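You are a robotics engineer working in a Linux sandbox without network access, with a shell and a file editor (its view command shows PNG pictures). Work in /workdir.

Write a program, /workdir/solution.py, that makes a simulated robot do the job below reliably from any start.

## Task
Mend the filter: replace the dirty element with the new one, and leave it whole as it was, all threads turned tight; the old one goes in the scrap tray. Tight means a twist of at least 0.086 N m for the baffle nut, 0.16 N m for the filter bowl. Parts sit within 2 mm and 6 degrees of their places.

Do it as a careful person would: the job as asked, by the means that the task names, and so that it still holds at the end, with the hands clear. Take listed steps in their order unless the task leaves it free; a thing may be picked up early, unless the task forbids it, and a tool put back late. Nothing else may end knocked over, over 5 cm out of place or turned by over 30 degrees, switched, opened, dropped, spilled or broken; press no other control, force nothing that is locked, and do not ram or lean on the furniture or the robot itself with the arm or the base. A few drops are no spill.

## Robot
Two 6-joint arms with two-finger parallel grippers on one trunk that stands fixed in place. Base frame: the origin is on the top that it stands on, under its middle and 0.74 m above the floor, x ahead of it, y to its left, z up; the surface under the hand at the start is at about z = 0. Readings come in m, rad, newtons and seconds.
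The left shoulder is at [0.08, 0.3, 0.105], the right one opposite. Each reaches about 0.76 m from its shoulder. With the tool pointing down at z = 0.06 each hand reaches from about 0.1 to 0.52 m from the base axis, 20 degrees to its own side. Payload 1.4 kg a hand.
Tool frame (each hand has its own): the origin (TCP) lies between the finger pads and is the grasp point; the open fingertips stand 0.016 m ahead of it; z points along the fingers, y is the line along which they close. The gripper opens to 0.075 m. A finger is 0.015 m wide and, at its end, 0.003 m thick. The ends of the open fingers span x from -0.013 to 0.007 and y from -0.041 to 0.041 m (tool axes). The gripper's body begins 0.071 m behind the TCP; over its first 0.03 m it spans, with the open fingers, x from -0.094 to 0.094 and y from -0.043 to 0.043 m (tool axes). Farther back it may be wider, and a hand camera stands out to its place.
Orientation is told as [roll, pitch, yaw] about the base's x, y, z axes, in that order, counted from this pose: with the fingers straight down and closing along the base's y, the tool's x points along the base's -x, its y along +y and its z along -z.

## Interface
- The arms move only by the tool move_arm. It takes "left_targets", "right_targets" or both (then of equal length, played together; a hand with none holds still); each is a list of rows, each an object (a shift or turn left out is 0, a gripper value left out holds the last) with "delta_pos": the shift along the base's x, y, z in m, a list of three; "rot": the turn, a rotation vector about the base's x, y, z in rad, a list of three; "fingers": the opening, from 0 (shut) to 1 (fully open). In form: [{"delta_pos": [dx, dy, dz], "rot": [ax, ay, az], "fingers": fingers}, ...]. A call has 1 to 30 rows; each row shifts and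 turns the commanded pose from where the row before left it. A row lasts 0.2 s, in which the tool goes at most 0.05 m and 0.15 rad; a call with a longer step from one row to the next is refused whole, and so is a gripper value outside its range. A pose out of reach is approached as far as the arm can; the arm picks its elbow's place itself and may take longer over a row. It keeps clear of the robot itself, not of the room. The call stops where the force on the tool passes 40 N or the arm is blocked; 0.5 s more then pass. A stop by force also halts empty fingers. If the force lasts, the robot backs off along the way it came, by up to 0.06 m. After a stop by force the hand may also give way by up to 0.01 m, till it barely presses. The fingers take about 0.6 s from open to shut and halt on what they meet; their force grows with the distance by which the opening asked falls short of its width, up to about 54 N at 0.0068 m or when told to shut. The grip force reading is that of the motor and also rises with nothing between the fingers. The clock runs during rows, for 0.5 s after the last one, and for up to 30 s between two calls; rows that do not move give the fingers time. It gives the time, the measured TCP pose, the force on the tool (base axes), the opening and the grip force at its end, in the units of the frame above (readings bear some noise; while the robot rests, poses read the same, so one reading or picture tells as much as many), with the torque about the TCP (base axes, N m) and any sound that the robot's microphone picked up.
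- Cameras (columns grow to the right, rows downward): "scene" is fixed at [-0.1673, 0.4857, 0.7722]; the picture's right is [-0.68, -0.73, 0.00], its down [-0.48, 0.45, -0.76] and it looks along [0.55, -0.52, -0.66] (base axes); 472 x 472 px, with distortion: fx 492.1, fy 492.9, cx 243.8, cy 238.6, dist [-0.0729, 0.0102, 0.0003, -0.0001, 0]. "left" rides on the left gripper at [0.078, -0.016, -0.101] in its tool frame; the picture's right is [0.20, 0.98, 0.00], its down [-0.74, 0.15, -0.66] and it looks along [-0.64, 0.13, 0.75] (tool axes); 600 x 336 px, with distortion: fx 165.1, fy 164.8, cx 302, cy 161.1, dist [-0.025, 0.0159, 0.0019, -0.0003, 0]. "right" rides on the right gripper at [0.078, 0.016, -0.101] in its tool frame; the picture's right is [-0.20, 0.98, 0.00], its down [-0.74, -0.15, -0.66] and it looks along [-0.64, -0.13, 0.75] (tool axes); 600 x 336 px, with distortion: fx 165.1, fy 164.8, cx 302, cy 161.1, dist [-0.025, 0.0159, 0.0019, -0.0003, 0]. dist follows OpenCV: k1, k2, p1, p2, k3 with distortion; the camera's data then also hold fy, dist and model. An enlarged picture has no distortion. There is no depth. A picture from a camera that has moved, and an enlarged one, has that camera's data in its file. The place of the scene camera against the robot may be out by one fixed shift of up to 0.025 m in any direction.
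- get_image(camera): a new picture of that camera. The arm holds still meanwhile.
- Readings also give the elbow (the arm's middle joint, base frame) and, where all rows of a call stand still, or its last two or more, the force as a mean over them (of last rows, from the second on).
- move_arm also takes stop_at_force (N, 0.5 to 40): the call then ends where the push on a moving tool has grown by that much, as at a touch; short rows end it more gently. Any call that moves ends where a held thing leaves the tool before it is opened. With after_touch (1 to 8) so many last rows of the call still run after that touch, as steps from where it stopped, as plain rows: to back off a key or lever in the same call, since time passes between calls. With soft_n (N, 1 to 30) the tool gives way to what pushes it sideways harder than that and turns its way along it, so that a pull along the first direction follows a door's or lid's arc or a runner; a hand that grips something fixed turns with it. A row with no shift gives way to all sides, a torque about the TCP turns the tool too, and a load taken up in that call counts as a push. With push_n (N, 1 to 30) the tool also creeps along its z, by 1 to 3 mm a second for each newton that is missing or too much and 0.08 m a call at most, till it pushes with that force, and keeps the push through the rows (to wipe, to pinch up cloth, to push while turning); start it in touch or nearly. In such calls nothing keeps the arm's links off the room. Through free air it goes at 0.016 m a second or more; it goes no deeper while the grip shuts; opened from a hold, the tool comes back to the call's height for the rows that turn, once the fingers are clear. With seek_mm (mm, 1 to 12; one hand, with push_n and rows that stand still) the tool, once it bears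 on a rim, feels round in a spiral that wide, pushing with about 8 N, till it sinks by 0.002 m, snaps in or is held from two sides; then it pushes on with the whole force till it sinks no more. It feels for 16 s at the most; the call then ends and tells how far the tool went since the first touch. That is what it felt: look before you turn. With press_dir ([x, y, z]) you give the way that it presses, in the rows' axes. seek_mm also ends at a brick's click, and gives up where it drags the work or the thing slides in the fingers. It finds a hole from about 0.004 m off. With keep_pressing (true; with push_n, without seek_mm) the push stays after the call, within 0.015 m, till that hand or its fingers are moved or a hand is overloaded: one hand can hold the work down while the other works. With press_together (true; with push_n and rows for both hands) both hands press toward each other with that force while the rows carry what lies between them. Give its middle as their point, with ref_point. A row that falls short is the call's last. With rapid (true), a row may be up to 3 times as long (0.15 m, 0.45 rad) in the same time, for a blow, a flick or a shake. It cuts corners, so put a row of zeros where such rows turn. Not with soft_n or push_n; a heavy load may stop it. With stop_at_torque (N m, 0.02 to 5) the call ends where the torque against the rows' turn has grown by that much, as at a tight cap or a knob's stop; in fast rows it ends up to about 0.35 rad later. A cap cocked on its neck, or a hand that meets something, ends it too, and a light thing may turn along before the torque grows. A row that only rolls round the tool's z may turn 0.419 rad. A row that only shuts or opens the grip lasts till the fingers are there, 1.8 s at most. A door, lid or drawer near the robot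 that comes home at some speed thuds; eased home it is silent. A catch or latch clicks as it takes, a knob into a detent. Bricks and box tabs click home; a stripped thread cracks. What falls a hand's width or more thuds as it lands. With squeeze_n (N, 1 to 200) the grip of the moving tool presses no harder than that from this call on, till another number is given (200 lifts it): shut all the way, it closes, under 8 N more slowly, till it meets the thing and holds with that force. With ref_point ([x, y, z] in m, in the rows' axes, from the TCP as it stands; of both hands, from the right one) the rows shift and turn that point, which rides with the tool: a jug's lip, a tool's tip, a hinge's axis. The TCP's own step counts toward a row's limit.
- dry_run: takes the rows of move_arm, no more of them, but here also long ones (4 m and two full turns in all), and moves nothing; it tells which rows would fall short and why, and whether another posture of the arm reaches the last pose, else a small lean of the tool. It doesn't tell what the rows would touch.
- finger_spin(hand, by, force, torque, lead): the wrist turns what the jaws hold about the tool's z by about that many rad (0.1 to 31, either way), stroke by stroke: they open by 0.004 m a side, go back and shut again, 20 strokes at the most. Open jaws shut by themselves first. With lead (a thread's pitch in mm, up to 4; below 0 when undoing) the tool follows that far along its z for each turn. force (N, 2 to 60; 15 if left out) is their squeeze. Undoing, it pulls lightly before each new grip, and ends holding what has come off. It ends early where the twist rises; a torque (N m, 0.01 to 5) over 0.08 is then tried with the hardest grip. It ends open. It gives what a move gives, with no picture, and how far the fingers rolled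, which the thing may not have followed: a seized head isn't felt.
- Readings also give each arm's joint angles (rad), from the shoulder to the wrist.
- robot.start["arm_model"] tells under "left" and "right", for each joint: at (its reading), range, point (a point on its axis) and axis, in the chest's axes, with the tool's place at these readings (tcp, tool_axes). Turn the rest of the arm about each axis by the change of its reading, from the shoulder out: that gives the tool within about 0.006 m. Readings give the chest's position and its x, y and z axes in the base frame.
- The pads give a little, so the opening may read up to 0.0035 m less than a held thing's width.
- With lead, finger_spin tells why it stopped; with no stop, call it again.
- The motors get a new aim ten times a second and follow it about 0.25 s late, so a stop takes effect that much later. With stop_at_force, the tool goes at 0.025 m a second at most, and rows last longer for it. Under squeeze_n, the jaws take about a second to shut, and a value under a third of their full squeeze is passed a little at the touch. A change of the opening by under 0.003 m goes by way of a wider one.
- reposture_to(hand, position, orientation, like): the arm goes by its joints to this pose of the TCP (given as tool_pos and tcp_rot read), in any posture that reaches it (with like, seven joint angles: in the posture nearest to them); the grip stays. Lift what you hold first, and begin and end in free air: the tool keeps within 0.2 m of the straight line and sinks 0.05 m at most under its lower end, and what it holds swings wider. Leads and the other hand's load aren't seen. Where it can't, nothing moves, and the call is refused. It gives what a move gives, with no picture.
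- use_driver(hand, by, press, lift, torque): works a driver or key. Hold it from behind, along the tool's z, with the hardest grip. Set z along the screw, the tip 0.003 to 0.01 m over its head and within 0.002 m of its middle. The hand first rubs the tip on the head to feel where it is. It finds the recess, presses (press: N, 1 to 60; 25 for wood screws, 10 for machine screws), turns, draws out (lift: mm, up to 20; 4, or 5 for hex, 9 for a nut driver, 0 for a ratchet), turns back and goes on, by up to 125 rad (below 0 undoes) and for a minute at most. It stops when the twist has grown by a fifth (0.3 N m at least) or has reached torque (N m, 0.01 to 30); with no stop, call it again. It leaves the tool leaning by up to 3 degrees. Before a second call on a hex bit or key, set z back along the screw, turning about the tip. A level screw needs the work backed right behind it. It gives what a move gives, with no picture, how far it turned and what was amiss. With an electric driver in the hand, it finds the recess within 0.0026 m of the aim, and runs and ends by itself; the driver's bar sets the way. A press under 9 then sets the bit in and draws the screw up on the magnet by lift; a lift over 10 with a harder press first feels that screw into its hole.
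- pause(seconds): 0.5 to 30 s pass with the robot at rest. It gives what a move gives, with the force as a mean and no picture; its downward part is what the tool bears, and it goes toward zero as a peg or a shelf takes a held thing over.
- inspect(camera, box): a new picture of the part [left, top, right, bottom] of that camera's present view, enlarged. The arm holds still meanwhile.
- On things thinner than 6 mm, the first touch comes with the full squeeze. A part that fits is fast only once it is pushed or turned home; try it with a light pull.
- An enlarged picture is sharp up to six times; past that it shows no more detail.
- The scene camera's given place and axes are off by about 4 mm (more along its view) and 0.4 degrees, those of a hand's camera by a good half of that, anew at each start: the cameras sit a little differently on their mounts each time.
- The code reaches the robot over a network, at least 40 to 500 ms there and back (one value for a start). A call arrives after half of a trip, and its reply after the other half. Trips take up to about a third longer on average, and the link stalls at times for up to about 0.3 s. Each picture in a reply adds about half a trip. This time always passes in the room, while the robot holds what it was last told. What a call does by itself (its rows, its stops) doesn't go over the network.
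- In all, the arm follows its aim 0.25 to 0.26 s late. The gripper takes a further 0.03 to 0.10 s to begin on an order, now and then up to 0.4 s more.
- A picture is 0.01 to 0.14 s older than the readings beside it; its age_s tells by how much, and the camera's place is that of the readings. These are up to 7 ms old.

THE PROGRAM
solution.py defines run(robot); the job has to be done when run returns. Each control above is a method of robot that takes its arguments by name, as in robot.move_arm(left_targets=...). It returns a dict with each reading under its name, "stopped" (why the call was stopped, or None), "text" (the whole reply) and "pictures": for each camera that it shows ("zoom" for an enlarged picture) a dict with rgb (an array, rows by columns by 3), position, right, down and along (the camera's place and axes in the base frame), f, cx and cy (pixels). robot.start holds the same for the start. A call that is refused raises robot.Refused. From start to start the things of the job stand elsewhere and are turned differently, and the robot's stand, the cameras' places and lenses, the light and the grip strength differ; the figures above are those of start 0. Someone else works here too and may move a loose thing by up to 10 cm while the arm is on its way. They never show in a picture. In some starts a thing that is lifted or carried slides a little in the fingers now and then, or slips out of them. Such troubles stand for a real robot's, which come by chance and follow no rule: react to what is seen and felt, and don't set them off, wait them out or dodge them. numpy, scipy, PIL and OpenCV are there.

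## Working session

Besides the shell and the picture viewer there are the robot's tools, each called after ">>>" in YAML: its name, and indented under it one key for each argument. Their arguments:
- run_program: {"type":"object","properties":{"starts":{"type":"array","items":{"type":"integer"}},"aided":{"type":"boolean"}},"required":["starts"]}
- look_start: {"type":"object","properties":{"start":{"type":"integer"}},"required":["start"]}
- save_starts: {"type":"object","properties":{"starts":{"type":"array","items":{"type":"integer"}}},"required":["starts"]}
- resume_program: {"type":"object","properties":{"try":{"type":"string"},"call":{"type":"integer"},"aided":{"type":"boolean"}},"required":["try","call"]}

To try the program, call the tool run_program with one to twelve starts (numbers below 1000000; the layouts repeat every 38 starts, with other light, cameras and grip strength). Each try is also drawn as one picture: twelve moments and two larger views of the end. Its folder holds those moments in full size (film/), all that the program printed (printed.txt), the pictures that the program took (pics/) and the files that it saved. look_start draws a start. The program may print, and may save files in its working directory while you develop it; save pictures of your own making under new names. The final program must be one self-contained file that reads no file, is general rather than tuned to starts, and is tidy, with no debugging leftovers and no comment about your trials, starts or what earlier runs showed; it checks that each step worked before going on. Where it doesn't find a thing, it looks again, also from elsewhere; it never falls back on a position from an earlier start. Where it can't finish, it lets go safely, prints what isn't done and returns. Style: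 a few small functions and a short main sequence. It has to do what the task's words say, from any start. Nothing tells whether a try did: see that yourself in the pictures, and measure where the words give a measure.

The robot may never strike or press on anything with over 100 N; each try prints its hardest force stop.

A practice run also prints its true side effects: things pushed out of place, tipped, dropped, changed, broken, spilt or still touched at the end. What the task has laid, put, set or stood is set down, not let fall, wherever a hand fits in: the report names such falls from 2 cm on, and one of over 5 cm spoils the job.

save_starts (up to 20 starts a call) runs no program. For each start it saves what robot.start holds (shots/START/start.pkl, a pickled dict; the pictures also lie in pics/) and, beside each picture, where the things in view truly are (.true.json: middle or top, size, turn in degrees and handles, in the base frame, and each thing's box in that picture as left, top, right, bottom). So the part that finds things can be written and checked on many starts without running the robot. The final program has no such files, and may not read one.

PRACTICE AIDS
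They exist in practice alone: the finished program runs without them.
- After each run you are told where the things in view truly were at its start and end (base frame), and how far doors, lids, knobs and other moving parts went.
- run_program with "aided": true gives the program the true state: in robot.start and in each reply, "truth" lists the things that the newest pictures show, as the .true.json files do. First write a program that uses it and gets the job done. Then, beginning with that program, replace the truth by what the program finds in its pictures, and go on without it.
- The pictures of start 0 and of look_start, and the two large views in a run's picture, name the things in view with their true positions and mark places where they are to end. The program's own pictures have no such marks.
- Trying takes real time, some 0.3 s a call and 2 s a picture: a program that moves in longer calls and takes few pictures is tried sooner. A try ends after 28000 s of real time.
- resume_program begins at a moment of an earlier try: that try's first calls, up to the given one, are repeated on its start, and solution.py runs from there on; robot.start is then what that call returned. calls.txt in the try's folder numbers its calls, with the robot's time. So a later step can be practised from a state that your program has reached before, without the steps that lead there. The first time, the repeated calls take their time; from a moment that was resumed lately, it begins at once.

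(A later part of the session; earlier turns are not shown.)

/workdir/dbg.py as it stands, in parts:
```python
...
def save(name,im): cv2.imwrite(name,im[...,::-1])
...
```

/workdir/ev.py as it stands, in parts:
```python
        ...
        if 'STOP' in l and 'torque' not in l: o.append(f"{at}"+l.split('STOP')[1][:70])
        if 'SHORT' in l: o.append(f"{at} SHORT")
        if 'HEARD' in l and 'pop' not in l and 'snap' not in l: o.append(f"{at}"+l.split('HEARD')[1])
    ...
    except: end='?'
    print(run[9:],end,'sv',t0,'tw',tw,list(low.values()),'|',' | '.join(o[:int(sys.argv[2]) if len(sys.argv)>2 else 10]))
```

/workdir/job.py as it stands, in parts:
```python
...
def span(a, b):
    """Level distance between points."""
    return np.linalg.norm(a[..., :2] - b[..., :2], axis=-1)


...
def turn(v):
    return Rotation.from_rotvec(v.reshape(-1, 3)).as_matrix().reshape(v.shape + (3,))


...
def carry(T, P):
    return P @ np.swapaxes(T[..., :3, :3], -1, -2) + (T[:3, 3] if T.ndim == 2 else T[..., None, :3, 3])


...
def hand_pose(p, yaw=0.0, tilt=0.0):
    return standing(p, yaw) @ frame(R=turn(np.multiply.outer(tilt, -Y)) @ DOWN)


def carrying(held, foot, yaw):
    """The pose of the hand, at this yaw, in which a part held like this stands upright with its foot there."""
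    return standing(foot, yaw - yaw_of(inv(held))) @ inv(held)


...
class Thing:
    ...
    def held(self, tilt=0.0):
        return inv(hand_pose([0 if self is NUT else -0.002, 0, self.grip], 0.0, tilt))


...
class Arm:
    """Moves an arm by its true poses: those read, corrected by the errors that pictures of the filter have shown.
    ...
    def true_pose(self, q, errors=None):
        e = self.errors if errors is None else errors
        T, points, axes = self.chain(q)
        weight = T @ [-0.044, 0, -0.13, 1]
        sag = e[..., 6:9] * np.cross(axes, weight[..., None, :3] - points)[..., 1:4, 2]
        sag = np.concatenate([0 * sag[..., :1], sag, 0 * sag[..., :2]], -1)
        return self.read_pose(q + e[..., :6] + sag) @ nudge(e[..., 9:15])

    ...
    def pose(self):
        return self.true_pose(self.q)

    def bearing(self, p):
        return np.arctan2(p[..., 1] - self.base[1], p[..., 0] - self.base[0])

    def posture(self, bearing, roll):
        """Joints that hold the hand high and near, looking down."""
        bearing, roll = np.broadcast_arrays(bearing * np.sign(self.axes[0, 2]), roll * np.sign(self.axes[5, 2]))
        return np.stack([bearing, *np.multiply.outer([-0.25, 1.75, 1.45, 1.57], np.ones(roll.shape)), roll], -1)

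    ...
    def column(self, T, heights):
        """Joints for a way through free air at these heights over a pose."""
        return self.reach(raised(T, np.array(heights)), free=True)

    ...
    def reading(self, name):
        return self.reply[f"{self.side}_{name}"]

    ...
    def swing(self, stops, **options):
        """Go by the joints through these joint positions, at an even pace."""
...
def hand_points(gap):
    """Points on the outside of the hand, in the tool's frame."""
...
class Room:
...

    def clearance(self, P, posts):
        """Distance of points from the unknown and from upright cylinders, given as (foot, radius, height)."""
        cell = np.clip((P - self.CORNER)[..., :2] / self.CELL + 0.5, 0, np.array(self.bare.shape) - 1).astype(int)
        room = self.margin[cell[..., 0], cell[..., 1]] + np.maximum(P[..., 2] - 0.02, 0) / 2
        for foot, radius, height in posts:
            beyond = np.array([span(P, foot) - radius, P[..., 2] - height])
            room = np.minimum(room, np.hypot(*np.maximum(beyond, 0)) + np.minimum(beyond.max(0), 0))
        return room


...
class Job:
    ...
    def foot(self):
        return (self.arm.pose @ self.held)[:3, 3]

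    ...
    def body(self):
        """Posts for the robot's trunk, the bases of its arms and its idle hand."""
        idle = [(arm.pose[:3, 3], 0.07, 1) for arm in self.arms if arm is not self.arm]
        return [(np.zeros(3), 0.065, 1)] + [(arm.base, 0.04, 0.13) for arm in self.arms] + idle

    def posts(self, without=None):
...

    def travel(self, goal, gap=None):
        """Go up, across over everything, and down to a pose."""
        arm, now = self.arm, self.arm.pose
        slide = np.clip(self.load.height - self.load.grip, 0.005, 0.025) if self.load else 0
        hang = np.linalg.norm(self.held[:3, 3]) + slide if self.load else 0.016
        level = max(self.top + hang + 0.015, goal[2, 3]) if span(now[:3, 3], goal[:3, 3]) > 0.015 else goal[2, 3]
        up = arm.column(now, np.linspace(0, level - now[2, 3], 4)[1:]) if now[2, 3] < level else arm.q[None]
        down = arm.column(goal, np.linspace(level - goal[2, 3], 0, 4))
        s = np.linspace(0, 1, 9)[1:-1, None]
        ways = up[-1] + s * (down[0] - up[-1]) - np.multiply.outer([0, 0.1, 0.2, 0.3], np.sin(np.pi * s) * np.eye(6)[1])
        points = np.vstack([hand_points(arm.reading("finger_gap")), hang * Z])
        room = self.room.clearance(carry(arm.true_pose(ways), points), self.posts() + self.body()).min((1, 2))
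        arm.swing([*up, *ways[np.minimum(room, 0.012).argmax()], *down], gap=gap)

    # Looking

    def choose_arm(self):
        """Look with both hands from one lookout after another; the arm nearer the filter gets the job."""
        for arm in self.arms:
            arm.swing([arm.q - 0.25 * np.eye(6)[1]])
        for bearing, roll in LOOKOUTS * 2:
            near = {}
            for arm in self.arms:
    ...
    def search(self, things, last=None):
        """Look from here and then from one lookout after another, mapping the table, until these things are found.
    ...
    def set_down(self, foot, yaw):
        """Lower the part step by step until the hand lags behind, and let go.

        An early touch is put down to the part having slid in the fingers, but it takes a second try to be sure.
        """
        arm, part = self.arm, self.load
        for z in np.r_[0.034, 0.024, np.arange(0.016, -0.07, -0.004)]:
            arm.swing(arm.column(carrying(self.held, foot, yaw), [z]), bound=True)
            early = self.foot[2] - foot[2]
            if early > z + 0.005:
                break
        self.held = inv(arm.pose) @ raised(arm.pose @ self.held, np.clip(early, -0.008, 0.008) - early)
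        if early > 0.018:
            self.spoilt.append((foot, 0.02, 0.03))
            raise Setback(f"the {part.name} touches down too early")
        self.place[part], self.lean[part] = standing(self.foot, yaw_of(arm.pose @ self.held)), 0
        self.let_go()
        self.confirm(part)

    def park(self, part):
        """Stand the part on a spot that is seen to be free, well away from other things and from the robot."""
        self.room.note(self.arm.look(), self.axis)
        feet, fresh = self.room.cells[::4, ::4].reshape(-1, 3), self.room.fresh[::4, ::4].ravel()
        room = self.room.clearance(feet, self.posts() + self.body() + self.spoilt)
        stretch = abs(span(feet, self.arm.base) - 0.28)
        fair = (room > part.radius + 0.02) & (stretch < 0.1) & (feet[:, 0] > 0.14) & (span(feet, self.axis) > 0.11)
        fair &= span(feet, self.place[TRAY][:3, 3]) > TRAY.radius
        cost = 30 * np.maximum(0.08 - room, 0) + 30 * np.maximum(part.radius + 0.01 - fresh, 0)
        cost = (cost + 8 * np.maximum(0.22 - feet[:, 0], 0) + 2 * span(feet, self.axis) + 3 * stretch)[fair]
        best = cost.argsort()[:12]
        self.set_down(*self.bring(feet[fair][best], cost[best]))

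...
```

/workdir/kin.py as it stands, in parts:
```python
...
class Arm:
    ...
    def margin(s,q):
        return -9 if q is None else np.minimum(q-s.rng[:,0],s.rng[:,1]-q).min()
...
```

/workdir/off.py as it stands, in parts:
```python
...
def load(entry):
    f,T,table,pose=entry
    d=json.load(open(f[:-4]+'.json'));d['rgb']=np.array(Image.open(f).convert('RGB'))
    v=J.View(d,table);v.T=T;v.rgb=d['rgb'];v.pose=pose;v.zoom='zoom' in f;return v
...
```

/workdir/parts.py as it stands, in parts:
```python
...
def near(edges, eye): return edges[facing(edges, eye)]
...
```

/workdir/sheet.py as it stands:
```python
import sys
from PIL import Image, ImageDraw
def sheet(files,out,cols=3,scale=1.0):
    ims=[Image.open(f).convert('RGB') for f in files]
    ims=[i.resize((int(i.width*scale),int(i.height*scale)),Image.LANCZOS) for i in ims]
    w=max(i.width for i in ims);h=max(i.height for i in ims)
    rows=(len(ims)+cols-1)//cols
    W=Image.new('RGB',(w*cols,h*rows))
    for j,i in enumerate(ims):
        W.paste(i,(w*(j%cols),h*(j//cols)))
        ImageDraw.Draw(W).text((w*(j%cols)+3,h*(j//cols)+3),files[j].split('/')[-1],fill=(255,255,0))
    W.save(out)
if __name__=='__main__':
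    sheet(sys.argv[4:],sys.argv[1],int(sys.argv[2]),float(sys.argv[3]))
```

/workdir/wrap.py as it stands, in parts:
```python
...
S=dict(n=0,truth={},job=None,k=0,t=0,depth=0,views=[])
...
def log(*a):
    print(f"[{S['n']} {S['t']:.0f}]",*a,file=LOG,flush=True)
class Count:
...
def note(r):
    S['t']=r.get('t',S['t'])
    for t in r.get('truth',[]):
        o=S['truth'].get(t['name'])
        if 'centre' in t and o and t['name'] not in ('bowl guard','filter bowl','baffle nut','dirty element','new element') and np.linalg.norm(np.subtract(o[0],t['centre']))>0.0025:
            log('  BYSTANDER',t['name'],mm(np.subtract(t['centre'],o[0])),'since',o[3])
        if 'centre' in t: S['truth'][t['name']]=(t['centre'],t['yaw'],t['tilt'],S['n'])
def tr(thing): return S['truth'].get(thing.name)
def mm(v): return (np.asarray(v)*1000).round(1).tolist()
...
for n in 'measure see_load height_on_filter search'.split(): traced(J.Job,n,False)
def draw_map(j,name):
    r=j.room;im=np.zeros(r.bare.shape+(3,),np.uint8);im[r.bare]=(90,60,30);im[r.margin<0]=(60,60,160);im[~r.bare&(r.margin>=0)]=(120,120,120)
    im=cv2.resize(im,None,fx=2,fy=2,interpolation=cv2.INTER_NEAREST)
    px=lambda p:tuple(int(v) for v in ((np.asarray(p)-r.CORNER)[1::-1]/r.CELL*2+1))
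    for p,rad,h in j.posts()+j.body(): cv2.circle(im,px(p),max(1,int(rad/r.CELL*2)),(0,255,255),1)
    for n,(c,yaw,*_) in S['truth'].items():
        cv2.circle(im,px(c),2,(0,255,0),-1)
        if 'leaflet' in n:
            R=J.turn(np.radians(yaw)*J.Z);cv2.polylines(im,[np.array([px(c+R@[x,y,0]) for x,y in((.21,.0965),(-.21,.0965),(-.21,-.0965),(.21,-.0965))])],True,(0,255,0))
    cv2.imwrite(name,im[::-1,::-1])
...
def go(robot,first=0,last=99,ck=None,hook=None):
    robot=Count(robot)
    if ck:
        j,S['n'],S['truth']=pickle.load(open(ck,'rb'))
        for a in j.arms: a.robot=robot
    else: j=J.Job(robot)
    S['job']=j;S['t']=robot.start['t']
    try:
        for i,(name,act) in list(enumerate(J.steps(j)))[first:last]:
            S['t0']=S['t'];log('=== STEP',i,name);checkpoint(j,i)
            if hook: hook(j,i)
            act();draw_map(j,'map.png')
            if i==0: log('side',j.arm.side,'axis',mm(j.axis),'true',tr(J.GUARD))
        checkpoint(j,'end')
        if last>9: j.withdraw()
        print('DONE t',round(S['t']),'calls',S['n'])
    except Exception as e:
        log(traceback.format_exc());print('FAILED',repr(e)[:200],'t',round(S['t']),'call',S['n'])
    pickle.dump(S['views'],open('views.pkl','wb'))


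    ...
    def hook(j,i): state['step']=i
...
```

```bash
cd /workdir; awk -F'[][ ]' '$2>=88 && $2<=160 || $2>=228 && $2<=290' runs/033_start49/log.txt | cut -c1-210 | grep -v "stroke\|comes_off"; ls runs/033_start49/film
```

```text
[90 121] take_off filter bowl  tcp [247.6, -376.1, 139.9] roll 1.91 lean 0 gap 0.0431 F [-0.5, -0.8, -4.5] Mz 0.04 foot-axis [0.1, 1.5, 104.4] 
[93 125] travel  tcp [297.7, -44.5, 75.0] roll 1.20 lean 1 gap 0.0431 F [3.9, 5.0, 1.4] Mz -0.01 foot-axis [52.2, 332.7, 39.5] 
[96 127] SETBACK in set_down the filter bowl touches down too early tcp [299.8, -42.9, 56.7] roll 1.21 lean 1 gap 0.0431 F [0.6, -0.4, 1.2] Mz -0.04 foot-axis [55.0, 335.0, 8.0]
[100 131] travel  tcp [281.5, -124.1, 99.0] roll 1.06 lean 1 gap 0.0431 F [3.0, 3.5, 2.6] Mz 0.04 foot-axis [37.0, 253.4, 50.2] 
[114 143] let_go  tcp [276.9, -120.8, 112.3] roll 1.07 lean 1 gap 0.0692 F [-2.1, -2.9, -3.2] Mz 0.01 
[115 143]   fit measure 0.73 d [1.8, 1.8, 8.7] [1.1, 0.1, 0.0]
[115 143] measure filter bowl True  est [279.5, -117.4, 42.7] lean 0.0 true ([0.308, -0.117, 0.042], 10.0, 0, 115)
[115 143] set_down  tcp [276.9, -120.8, 112.3] roll 1.07 lean 1 gap 0.0692 F [-2.1, -2.9, -3.2] Mz 0.01 
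[115 143] free_hand  tcp [276.9, -120.8, 112.3] roll 1.07 lean 1 gap 0.0692 F [-2.1, -2.9, -3.2] Mz 0.01 
[116 146] travel  tcp [244.1, -372.5, 170.1] roll 0.01 lean 17 gap 0.0692 F [2.9, -1.2, 4.4] Mz 0.07 
[117 146]   fit calibrate 0.70 d [0.6, -0.3, 1.0] [-0.4, 0.2, 0.2]
[118 146]   fit height_on_filter 0.13 d [0.6, 0.0, 0.7] [-0.1, -0.2, -0.0]
[118 146] height_on_filter filter bowl   est None lean 0.0 true ([0.308, -0.117, 0.042], 10.0, 0, 118) z None
[120 151] travel  tcp [250.1, -198.1, 192.9] roll 2.47 lean 5 gap 0.0692 F [-2.9, -2.3, -5.2] Mz -0.08 
[122 151]   fit measure 0.72 d [-1.7, 2.5, -2.3] [0.7, 0.3, 0.0]
[122 151]   fit measure 0.22 d [12.2, 13.1, 2.7] [0.0, 0.1, 6.2]
[122 151] measure filter bowl True  est [280.2, -115.5, 39.7] lean 0.0 true ([0.308, -0.117, 0.042], 10.0, 0, 122)
[122 151] search   
[124 155] travel  tcp [278.5, -120.2, 118.6] roll 1.08 lean 1 gap 0.0692 F [0.1, 0.6, 1.5] Mz 0.1 
[125 155]   fit measure 0.70 d [-0.8, -1.9, 2.6] [1.0, 0.1, 0.0]
[125 155] measure filter bowl True  est [279.4, -117.4, 42.3] lean 0.0 true ([0.308, -0.117, 0.042], 10.0, 0, 125)
[128 160] grip filter bowl  tcp [278.1, -120.1, 31.1] roll 1.08 lean 0 gap 0.0431 F [1.1, 1.4, 0.9] Mz -0.05 foot-axis [33.3, 255.3, -2.9] 
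[128 160] pick_up filter bowl  tcp [278.1, -120.1, 31.1] roll 1.08 lean 0 gap 0.0431 F [1.1, 1.4, 0.9] Mz -0.05 foot-axis [33.3, 255.3, -2.9] 
[131 162] travel  tcp [239.8, -120.0, 78.4] roll 1.17 lean 0 gap 0.0439 F [2.0, 1.7, 3.6] Mz 0.05 foot-axis [-4.8, 255.7, 44.4] 
[132 164] SETBACK in set_down the filter bowl touches down too early tcp [240.2, -121.3, 77.4] roll 1.17 lean 0 gap 0.042 F [1.9, 3.8, 11.0] Mz -0.04 foot-axis [-4.5, 254.6, 8.0]
[136 168] travel  tcp [239.2, -202.5, 115.7] roll 0.89 lean 0 gap 0.0422 F [1.3, 2.0, 1.6] Mz 0.01 foot-axis [-5.5, 172.8, 46.3] 
[146 176] let_go  tcp [236.4, -201.0, 125.3] roll 0.89 lean 1 gap 0.069 F [-0.9, 0.0, -3.0] Mz 0.01 
[147 176]   fit measure 0.60 d [2.9, 3.5, -4.7] [0.4, -0.1, -0.0]
[147 176] measure filter bowl True  est [240.1, -197.0, 44.9] lean 0.0 true ([0.269, -0.196, 0.042], -8.0, 0, 147)
[147 176] set_down  tcp [236.4, -201.0, 125.3] roll 0.89 lean 1 gap 0.069 F [-0.9, 0.0, -3.0] Mz 0.01 
[147 176] free_hand  tcp [236.4, -201.0, 125.3] roll 0.89 lean 1 gap 0.069 F [-0.9, 0.0, -3.0] Mz 0.01 
[148 178] travel  tcp [243.6, -372.0, 171.8] roll 0.02 lean 17 gap 0.069 F [1.6, 1.2, 1.4] Mz 0.05 
[149 178]   fit calibrate 0.71 d [-0.4, -0.0, 0.1] [-0.2, 0.3, -0.0]
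[150 178]   fit height_on_filter 0.13 d [0.7, -0.6, 5.3] [0.1, 0.1, -0.0]
[150 178] height_on_filter filter bowl   est None lean 0.0 true ([0.269, -0.196, 0.042], -8.0, 0, 150) z None
[152 183] travel  tcp [265.8, -233.0, 190.6] roll 2.28 lean 6 gap 0.069 F [-0.7, -1.2, -1.2] Mz -0.04 
[154 183]   fit measure 0.71 d [-2.5, 5.1, -2.9] [0.6, 0.2, 0.0]
[154 183]   fit measure 0.20 d [-13.9, 24.0, 6.0] [0.0, 0.2, -22.2]
[154 183] measure filter bowl True  est [242.7, -193.2, 39.1] lean 0.0 true ([0.269, -0.196, 0.042], -8.0, 0, 154)
[154 183] search   
[156 188] travel  tcp [240.5, -195.7, 118.6] roll 0.61 lean 1 gap 0.069 F [-0.3, -0.4, 1.9] Mz 0.09 
[157 188]   fit measure 0.71 d [-1.1, -3.3, 2.0] [0.8, 0.2, -0.0]
[157 188] measure filter bowl True  est [241.6, -196.4, 41.2] lean 0.0 true ([0.269, -0.196, 0.042], -8.0, 0, 157)
[160 193] grip filter bowl  tcp [239.5, -198.1, 31.6] roll 0.61 lean 0 gap 0.0433 F [-0.4, -0.9, 1.6] Mz -0.01 foot-axis [-4.8, 176.4, -2.4] 
[160 193] pick_up filter bowl  tcp [239.5, -198.1, 31.6] roll 0.61 lean 0 gap 0.0433 F [-0.4, -0.9, 1.6] Mz -0.01 foot-axis [-4.8, 176.4, -2.4] 
[230 298] grip baffle nut  tcp [246.3, -373.5, 113.2] roll -1.91 lean 1 gap 0.019 F [3.7, -0.9, 2.4] Mz -0.08 foot-axis [-0.0, -0.0, 87.3] 
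[236 310] grip baffle nut  tcp [244.8, -374.2, 112.1] roll -1.91 lean 0 gap 0.019 F [-0.7, -0.2, -0.2] Mz 0.05 foot-axis [0.0, 0.0, 88.0] 
[242 322] grip baffle nut  tcp [245.9, -373.6, 114.5] roll -1.90 lean 1 gap 0.0188 F [0.7, -2.3, 1.0] Mz 0.07 foot-axis [0.0, 0.0, 88.8] 
[245 327] take_off baffle nut  tcp [247.5, -373.3, 120.0] roll 1.90 lean 0 gap 0.0188 F [1.8, 0.3, 1.2] Mz -0.02 foot-axis [0.5, 1.2, 94.3] 
[248 330]   BYSTANDER air filter leaflet [2.0, 2.0, 0.0] since 247
[248 330] travel  tcp [321.3, -119.6, 70.0] roll 0.98 lean 1 gap 0.0188 F [1.6, 0.6, 1.5] Mz 0.03 foot-axis [74.9, 255.2, 44.2] 
[260 340] let_go  tcp [312.7, -127.5, 49.4] roll 1.00 lean 1 gap 0.0448 F [0.0, 0.5, -3.0] Mz -0.06 
[261 340]   fit measure 0.91 d [-2.7, -2.8, 1.0] [0.1, -0.0, 0.0]
[261 340] measure baffle nut True  est [315.1, -125.1, 8.2] lean 0.0 true ([0.344, -0.123, 0.009], -131.0, 0, 261)
[261 340] set_down  tcp [312.7, -127.5, 49.4] roll 1.00 lean 1 gap 0.0448 F [0.0, 0.5, -3.0] Mz -0.06 
[261 340] === STEP 4 put the dirty element in the scrap tray
[263 343]   BYSTANDER air filter leaflet [-5.0, -165.0, 0.0] since 262
[263 343] travel  tcp [246.6, -369.7, 117.0] roll 0.01 lean 17 gap 0.0488 F [2.2, 0.4, 3.0] Mz 0.07 
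[264 343]   fit calibrate 0.68 d [-1.6, -0.3, -0.6] [-0.2, 0.1, 0.1]
[267 348] grip dirty element  tcp [243.6, -372.5, 79.8] roll -0.00 lean 18 gap 0.0234 F [0.7, -0.9, -0.1] Mz 0.04 foot-axis [-0.0, 0.0, 54.0] 
[268 350] take_off dirty element  tcp [245.4, -371.3, 120.1] roll -0.00 lean 18 gap 0.0238 F [0.0, -0.6, -2.9] Mz 0.02 foot-axis [1.8, 1.0, 94.3] 
[270 352] travel  tcp [161.5, -462.8, 73.6] roll 0.59 lean 18 gap 0.0234 F [2.1, -0.8, 2.3] Mz -0.04 foot-axis [-81.5, -88.6, 47.8] 
[271 352]   fit measure 0.78 d [2.8, 3.1, 6.1] [0.3, 0.4, 0.3]
[271 352] measure scrap tray True  est [168.1, -457.3, 19.2] lean 0.0 true ([0.186, -0.456, 0.015], 118.0, 0, 271)
[283 362] let_go  tcp [167.8, -452.2, 71.1] roll 0.57 lean 18 gap 0.0494 F [0.4, 0.1, -3.3] Mz 0.07 
[284 362]   fit measure 0.82 d [2.1, -0.3, -0.3] [-0.6, 0.2, -0.0]
[284 362] measure dirty element True  est [171.3, -454.5, 20.4] lean 0.0 true ([0.188, -0.454, 0.018], -56.0, 0, 284)
[284 362] set_down  tcp [167.8, -452.2, 71.1] roll 0.57 lean 18 gap 0.0494 F [0.4, 0.1, -3.3] Mz 0.07 
[284 362] === STEP 5 put on the new element
[286 365] travel  tcp [182.8, -253.9, 62.1] roll 1.49 lean 29 gap 0.0494 F [2.2, -3.2, 2.8] Mz 0.01 
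[287 365]   fit measure 0.79 d [-0.4, 2.1, -1.2] [0.1, 0.3, 0.0]
[287 365] measure new element True  est [184.6, -250.6, 11.8] lean 0.0 true ([0.209, -0.253, 0.014], -58.0, 0, 287)
[290 370] grip new element  tcp [184.1, -252.5, 21.8] roll 1.49 lean 29 gap 0.0234 F [1.7, -3.7, 2.5] Mz 0.07 foot-axis [-60.9, 123.5, -1.2] 
[290 370] pick_up new element  tcp [184.1, -252.5, 21.8] roll 1.49 lean 29 gap 0.0234 F [1.7, -3.7, 2.5] Mz 0.07 foot-axis [-60.9, 123.5, -1.2] 
00_0s.png
01_27s.png
02_62s.png
03_88s.png
04_113s.png
05_140s.png
06_198s.png
07_248s.png
08_314s.png
09_387s.png
10_535s.png
11_601s.png
```

View /workdir/runs/033_start49/film.png

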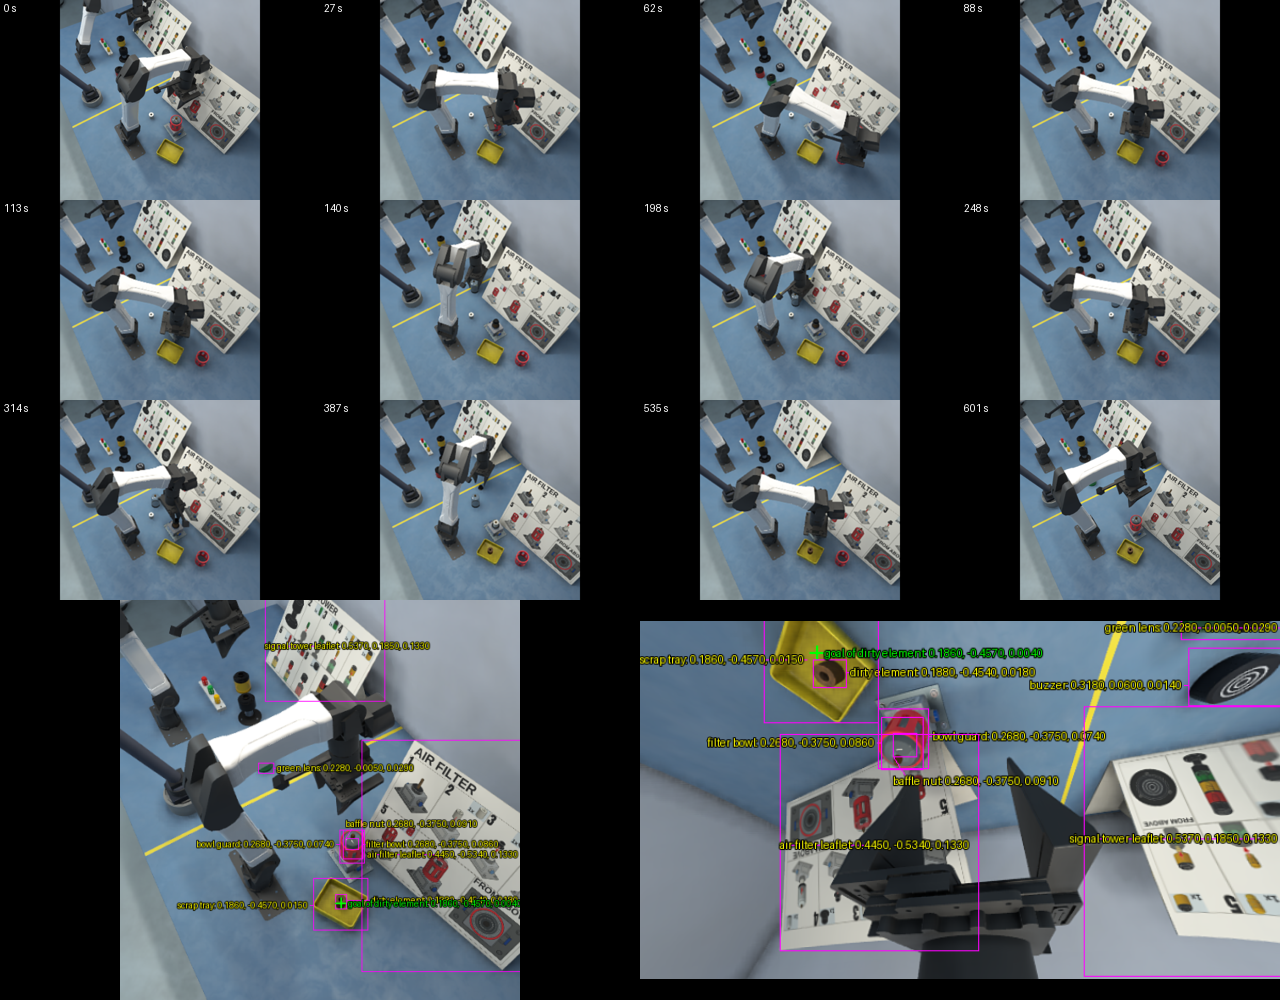

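```bash
cd /workdir; ls shots | head -50 | tr '\n' ' '; python - <<'E'
import json,glob
f=sorted(glob.glob('/workdir/shots/11/**/*scene*.true.json',recursive=True));print(f)
for t in json.load(open(f[0])):
    if 'leaflet' in t['name'] or 'lens' in t['name'] or 'tower' in t['name'] or 'buzz' in t['name']: print(t)
E
python sheet.py /tmp/s.png 2 1.0 runs/033_start49/map.png runs/032_start56/map.png; python - <<'E'
from PIL import Image
a=Image.open('/tmp/s.png');print(a.size)
ims=[Image.open(f).convert('RGB').resize((600,600)) for f in ('/workdir/runs/033_start49/film/00_0s.png','/workdir/runs/032_start56/film/00_0s.png')]
w=Image.new('RGB',(max(a.size[0],1200),a.size[1]+600));w.paste(a,(0,0))
for i,m in enumerate(ims): w.paste(m,(600*i,a.size[1]))
w.save('/tmp/s.png')
E
```

```text
0 1 10 11 12 13 14 15 16 17 18 19 2 20 21 22 23 24 25 26 27 28 29 3 30 31 32 33 34 35 36 37 4 5 6 7 8 9 ['/workdir/shots/11/pics/000_scene.true.json']
(1440, 340)Traceback (most recent call last):
  File "<stdin>", line 4, in <module>
TypeError: string indices must be integers, not 'str'
```

View /tmp/s.png

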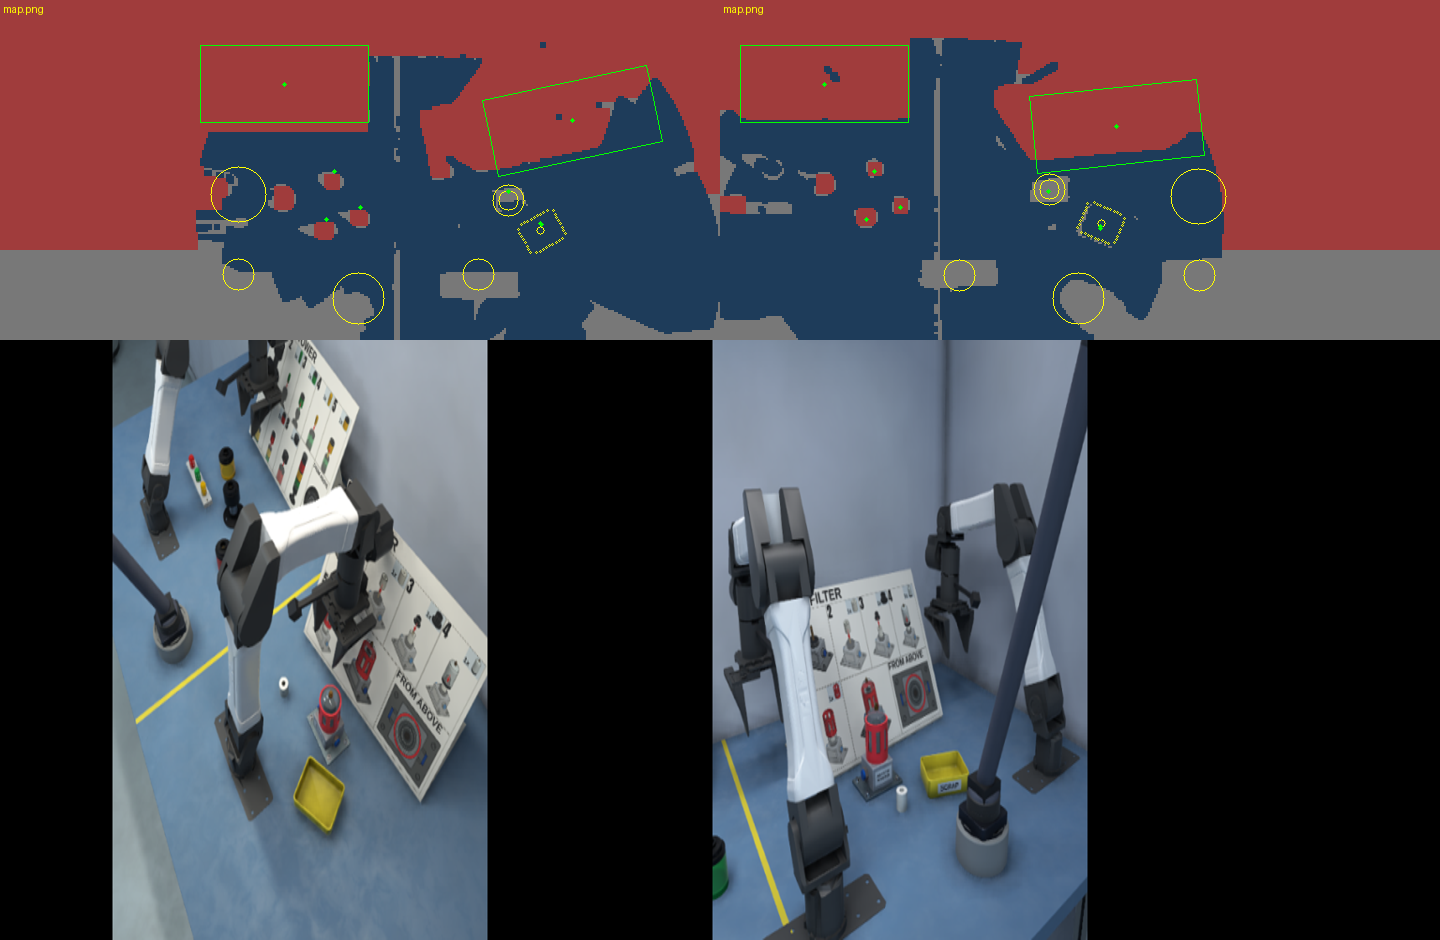

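```bash
cd /workdir; python - <<'E'
s=open('job.py').read()
def rep(a,b):
    global s
    assert s.count(a)==1,(s.count(a),a)
    s=s.replace(a,b)
def between(a,b,new):
    global s
    i=s.index(a);j=s.index(b,i)
    s=s[:i]+new+s[j:]
between("    def clearance(self, P, posts):","        for foot, radius, height in posts:",'''    def leeway(self, P):
        """How far points are from the border of the bare table, seen from above; negative over the unknown."""
        cell = np.clip((P - self.CORNER)[..., :2] / self.CELL + 0.5, 0, np.array(self.bare.shape) - 1).astype(int)
        return self.margin[cell[..., 0], cell[..., 1]]

    def clearance(self, P, posts):
        """Distance of points from the unknown and from upright cylinders, given as (foot, radius, height)."""
        room = self.leeway(P) + np.maximum(P[..., 2] - 0.02, 0) / 2
''')
between("    def travel(self, goal, gap=None):","    # Looking",'''    def travel(self, goal, gap=None):
        """Go up, across over everything, and down to a pose."""
        arm, now, hang = self.arm, self.arm.pose, 0.016
        if self.load:
            hang = np.linalg.norm(self.held[:3, 3]) + np.clip(self.load.height - self.load.grip, 0.005, 0.025)
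        level = max(self.top + hang + 0.015, goal[2, 3]) if span(now[:3, 3], goal[:3, 3]) > 0.015 else goal[2, 3]
        up = arm.column(now, np.linspace(0, level - now[2, 3], 4)[1:]) if now[2, 3] < level else arm.q[None]
        down = arm.column(goal, np.linspace(level - goal[2, 3], 0, 4))
        arm.swing([*up, *self.crossing(np.array([up[-1], down[0]]), hang), *down], gap=gap)

    def crossing(self, ends, hang):
        """Two stops between these joint positions, drawn in as far as keeps the hand from sweeping over the unknown."""
        arm, pulls = self.arm, np.linspace(0, 1, 5)
        stops = ends + np.multiply.outer(pulls, arm.posture(0, 0) - ends) * [0, 1, 1, 1, 1, 0]
        ways = np.vstack([np.linspace(a, b, 9) for a, b in ((ends[0], stops[:, 0]), (stops[:, 0], stops[:, 1]), (stops[:, 1], ends[1]))])
        points = carry(arm.true_pose(ways), np.vstack([hand_points(arm.reading("finger_gap")), hang * Z]))
        room = self.room.clearance(points, self.posts() + self.body()).min((0, 2))
        swept = (np.maximum(0.015 - self.room.leeway(points[1:]), 0) * span(points[1:], points[:-1])).sum(0).max(-1)
        return stops[np.argmin(100 * np.maximum(0.012 - room, 0) + 400 * swept + 0.2 * pulls)]

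''')
rep("""        cost = (cost + 8 * np.maximum(0.22 - feet[:, 0], 0) + 2 * span(feet, self.axis) + 3 * stretch)[fair]
""","""        cost += 10 * np.maximum(0.12 - self.room.leeway(feet), 0) + 8 * np.maximum(0.22 - feet[:, 0], 0)
        cost = (cost + 2 * span(feet, self.axis) + 3 * stretch)[fair]
""")
rep("""        for z in np.r_[0.034, 0.024, np.arange(0.016, -0.07, -0.004)]:
            arm.swing(arm.column(carrying(self.held, foot, yaw), [z]), bound=True)
""","""        arm.swing(arm.column(carrying(self.held, foot, yaw), [0.035]))
        for z in np.r_[0.029, 0.022, np.arange(0.016, -0.07, -0.004)]:
            arm.swing(arm.column(carrying(self.held, foot, yaw), [z]), bound=True)
""")
open('job.py','w').write(s)

s=open('wrap.py').read()
s=s.replace("def draw_map(j,name):","""_FO=J.Arm.follow
def follow(self,path,*a,**k):
    j=S['job'];g=S.get('axis')
    if g is not None and self is j.arm and len(path):
        q=np.vstack([np.linspace(a_,b_,3) for a_,b_ in zip([self.q,*path],path)])
        P=J.carry(self.true_pose(q),J.hand_points(self.reading('finger_gap')))
        b=lambda p:np.arctan2(*(p-self.base)[1::-1])
        P=(P-j.axis)@J.turn((b(g)-b(j.axis))*J.Z).T+g
        for n,(c,yaw,*_) in S['truth'].items():
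            if 'leaflet' not in n: continue
            L=(P-np.array(c)*[1,1,0])@J.turn(np.radians(yaw+90)*J.Z)
            d=np.array([(-(L[...,0]+0.0965)*0.266+L[...,2]*0.132)/0.297,abs(L[...,1])-0.21,L[...,2]-0.266,L[...,0]-0.0965])
            d=np.linalg.norm(np.maximum(d,0),axis=0)+np.minimum(d.max(0),0)
            if d.min()<0.012: log('  NEAR',n,mm(d.min()),'point',int(d.min(0).argmin()),sys._getframe(2).f_code.co_name,'y',mm(L.reshape(-1,3)[d.argmin()]))
    return _FO(self,path,*a,**k)
J.Arm.follow=follow
_LG=J.Job.let_go
def letgo(self):
    log('  touch',self.load.name,mm(self.foot[2]),'Fz',self.arm.reading('wrist_force')[2]);return _LG(self)
J.Job.let_go=letgo
_CR=J.Job.crossing
def crossing(self,ends,hang):
    r=_CR(self,ends,hang);S['pull']=abs(r-ends)[:,1].max()/abs(self.arm.posture(0,0)-ends)[:,1].max()
    if S['pull']>0.01: log('  pull',round(S['pull'],2))
    return r
J.Job.crossing=crossing
def draw_map(j,name):""")
s=s.replace("""        if 'centre' in t: S['truth']""","""        if t['name']=='bowl guard' and 'centre' in t and abs(t['centre'][2]-0.074)<0.001 and 'axis' not in S: S['axis0']=np.array(t['centre'])*[1,1,0]
        if 'centre' in t: S['truth']""")
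s=s.replace("""            if hook: hook(j,i)""","""            if i>0: S['axis']=S.get('axis0')
            if hook: hook(j,i)""")
open('wrap.py','w').write(s)
s=open('ev.py').read()
s=s.replace("        if 'SHORT' in l","        m=re.search(r'NEAR .*leaflet (\\S+) point (\\d+) (\\w+)',l)\n        if m and float(m[1])<near[0]: near=(float(m[1]),m[3],at)\n        if 'SHORT' in l")
s=s.replace("t0=0\n","t0=0;near=(99,)\n",1).replace("list(low.values()),'|'","list(low.values()),near,'|'")
open('ev.py','w').write(s)
E
cat > /workdir/t22.py <<'E'
import sys; sys.path.insert(0,'/workdir')
import wrap,pickle,numpy as np, job as J
class R:
    def move_arm(s,**k): raise SystemExit
for run,ck in (('033_start49',4),('032_start56',4),('032_start56',3),('032_start56',2)):
    j,_,truth=pickle.load(open(f'/workdir/runs/{run}/ck_{ck}.pkl','rb'))
    a=j.arm;wrap.S['job']=j;wrap.S['truth']=truth
    wrap.S['axis']=np.array(truth['dirty element'][0])*[1,1,0]
    wrap.log=print
    J._f=wrap._FO;wrap._FO=lambda *a,**k:None
    print(run,ck,a.pose[:3,3],truth['air filter leaflet'])
    goal=J.hand_pose(j.axis+0.117*J.Z,a.bearing(j.axis),0.3)
    j.travel(goal)
    c=J.Job.crossing;J.Job.crossing=lambda s,e,h:e;print('direct');j.travel(goal);J.Job.crossing=c
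E
cd /tmp; python /workdir/t22.py | cut -c1-150
```

```text
033_start49 4 [ 0.313 -0.128  0.049] ([0.45, -0.369, 0.133], -81.0, 0, 261)
  pull 1.0
travel  tcp [312.7, -127.5, 49.4] roll 1.00 lean 1 gap 0.0448 F [0.0, 0.5, -3.0] Mz -0.06 
direct
  NEAR air filter leaflet -21.4 point 13 travel y [19.0, 182.3, 184.7]
travel  tcp [312.7, -127.5, 49.4] roll 1.00 lean 1 gap 0.0448 F [0.0, 0.5, -3.0] Mz -0.06 
032_start56 4 [0.201 0.178 0.053] ([0.427, -0.097, 0.133], -82.0, 0, 219)
  pull 0.25
travel  tcp [200.8, 178.1, 53.3] roll -0.06 lean 1 gap 0.0449 F [1.2, 1.2, -2.4] Mz 0.03 
direct
travel  tcp [200.8, 178.1, 53.3] roll -0.06 lean 1 gap 0.0449 F [1.2, 1.2, -2.4] Mz 0.03 
032_start56 3 [0.297 0.22  0.119] ([0.427, -0.097, 0.133], -82.0, 0, 138)
  pull 0.75
travel  tcp [296.8, 219.8, 119.2] roll 0.19 lean 1 gap 0.0691 F [-3.4, 2.3, -3.5] Mz 0.01 
direct
  NEAR air filter leaflet 11.4 point 12 travel y [-11.9, 212.1, 195.7]
travel  tcp [296.8, 219.8, 119.2] roll 0.19 lean 1 gap 0.0691 F [-3.4, 2.3, -3.5] Mz 0.01 
032_start56 2 [0.42  0.298 0.093] ([0.448, -0.002, 0.133], -85.0, 0, 95)
  pull 1.0
travel  tcp [419.9, 298.5, 92.9] roll 0.81 lean 17 gap 0.075 F [3.5, -2.1, -0.8] Mz 0.04 
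direct
  NEAR air filter leaflet -19.3 point 13 travel y [42.3, 185.1, 236.3]
travel  tcp [419.9, 298.5, 92.9] roll 0.81 lean 17 gap 0.075 F [3.5, -2.1, -0.8] Mz 0.04 
```

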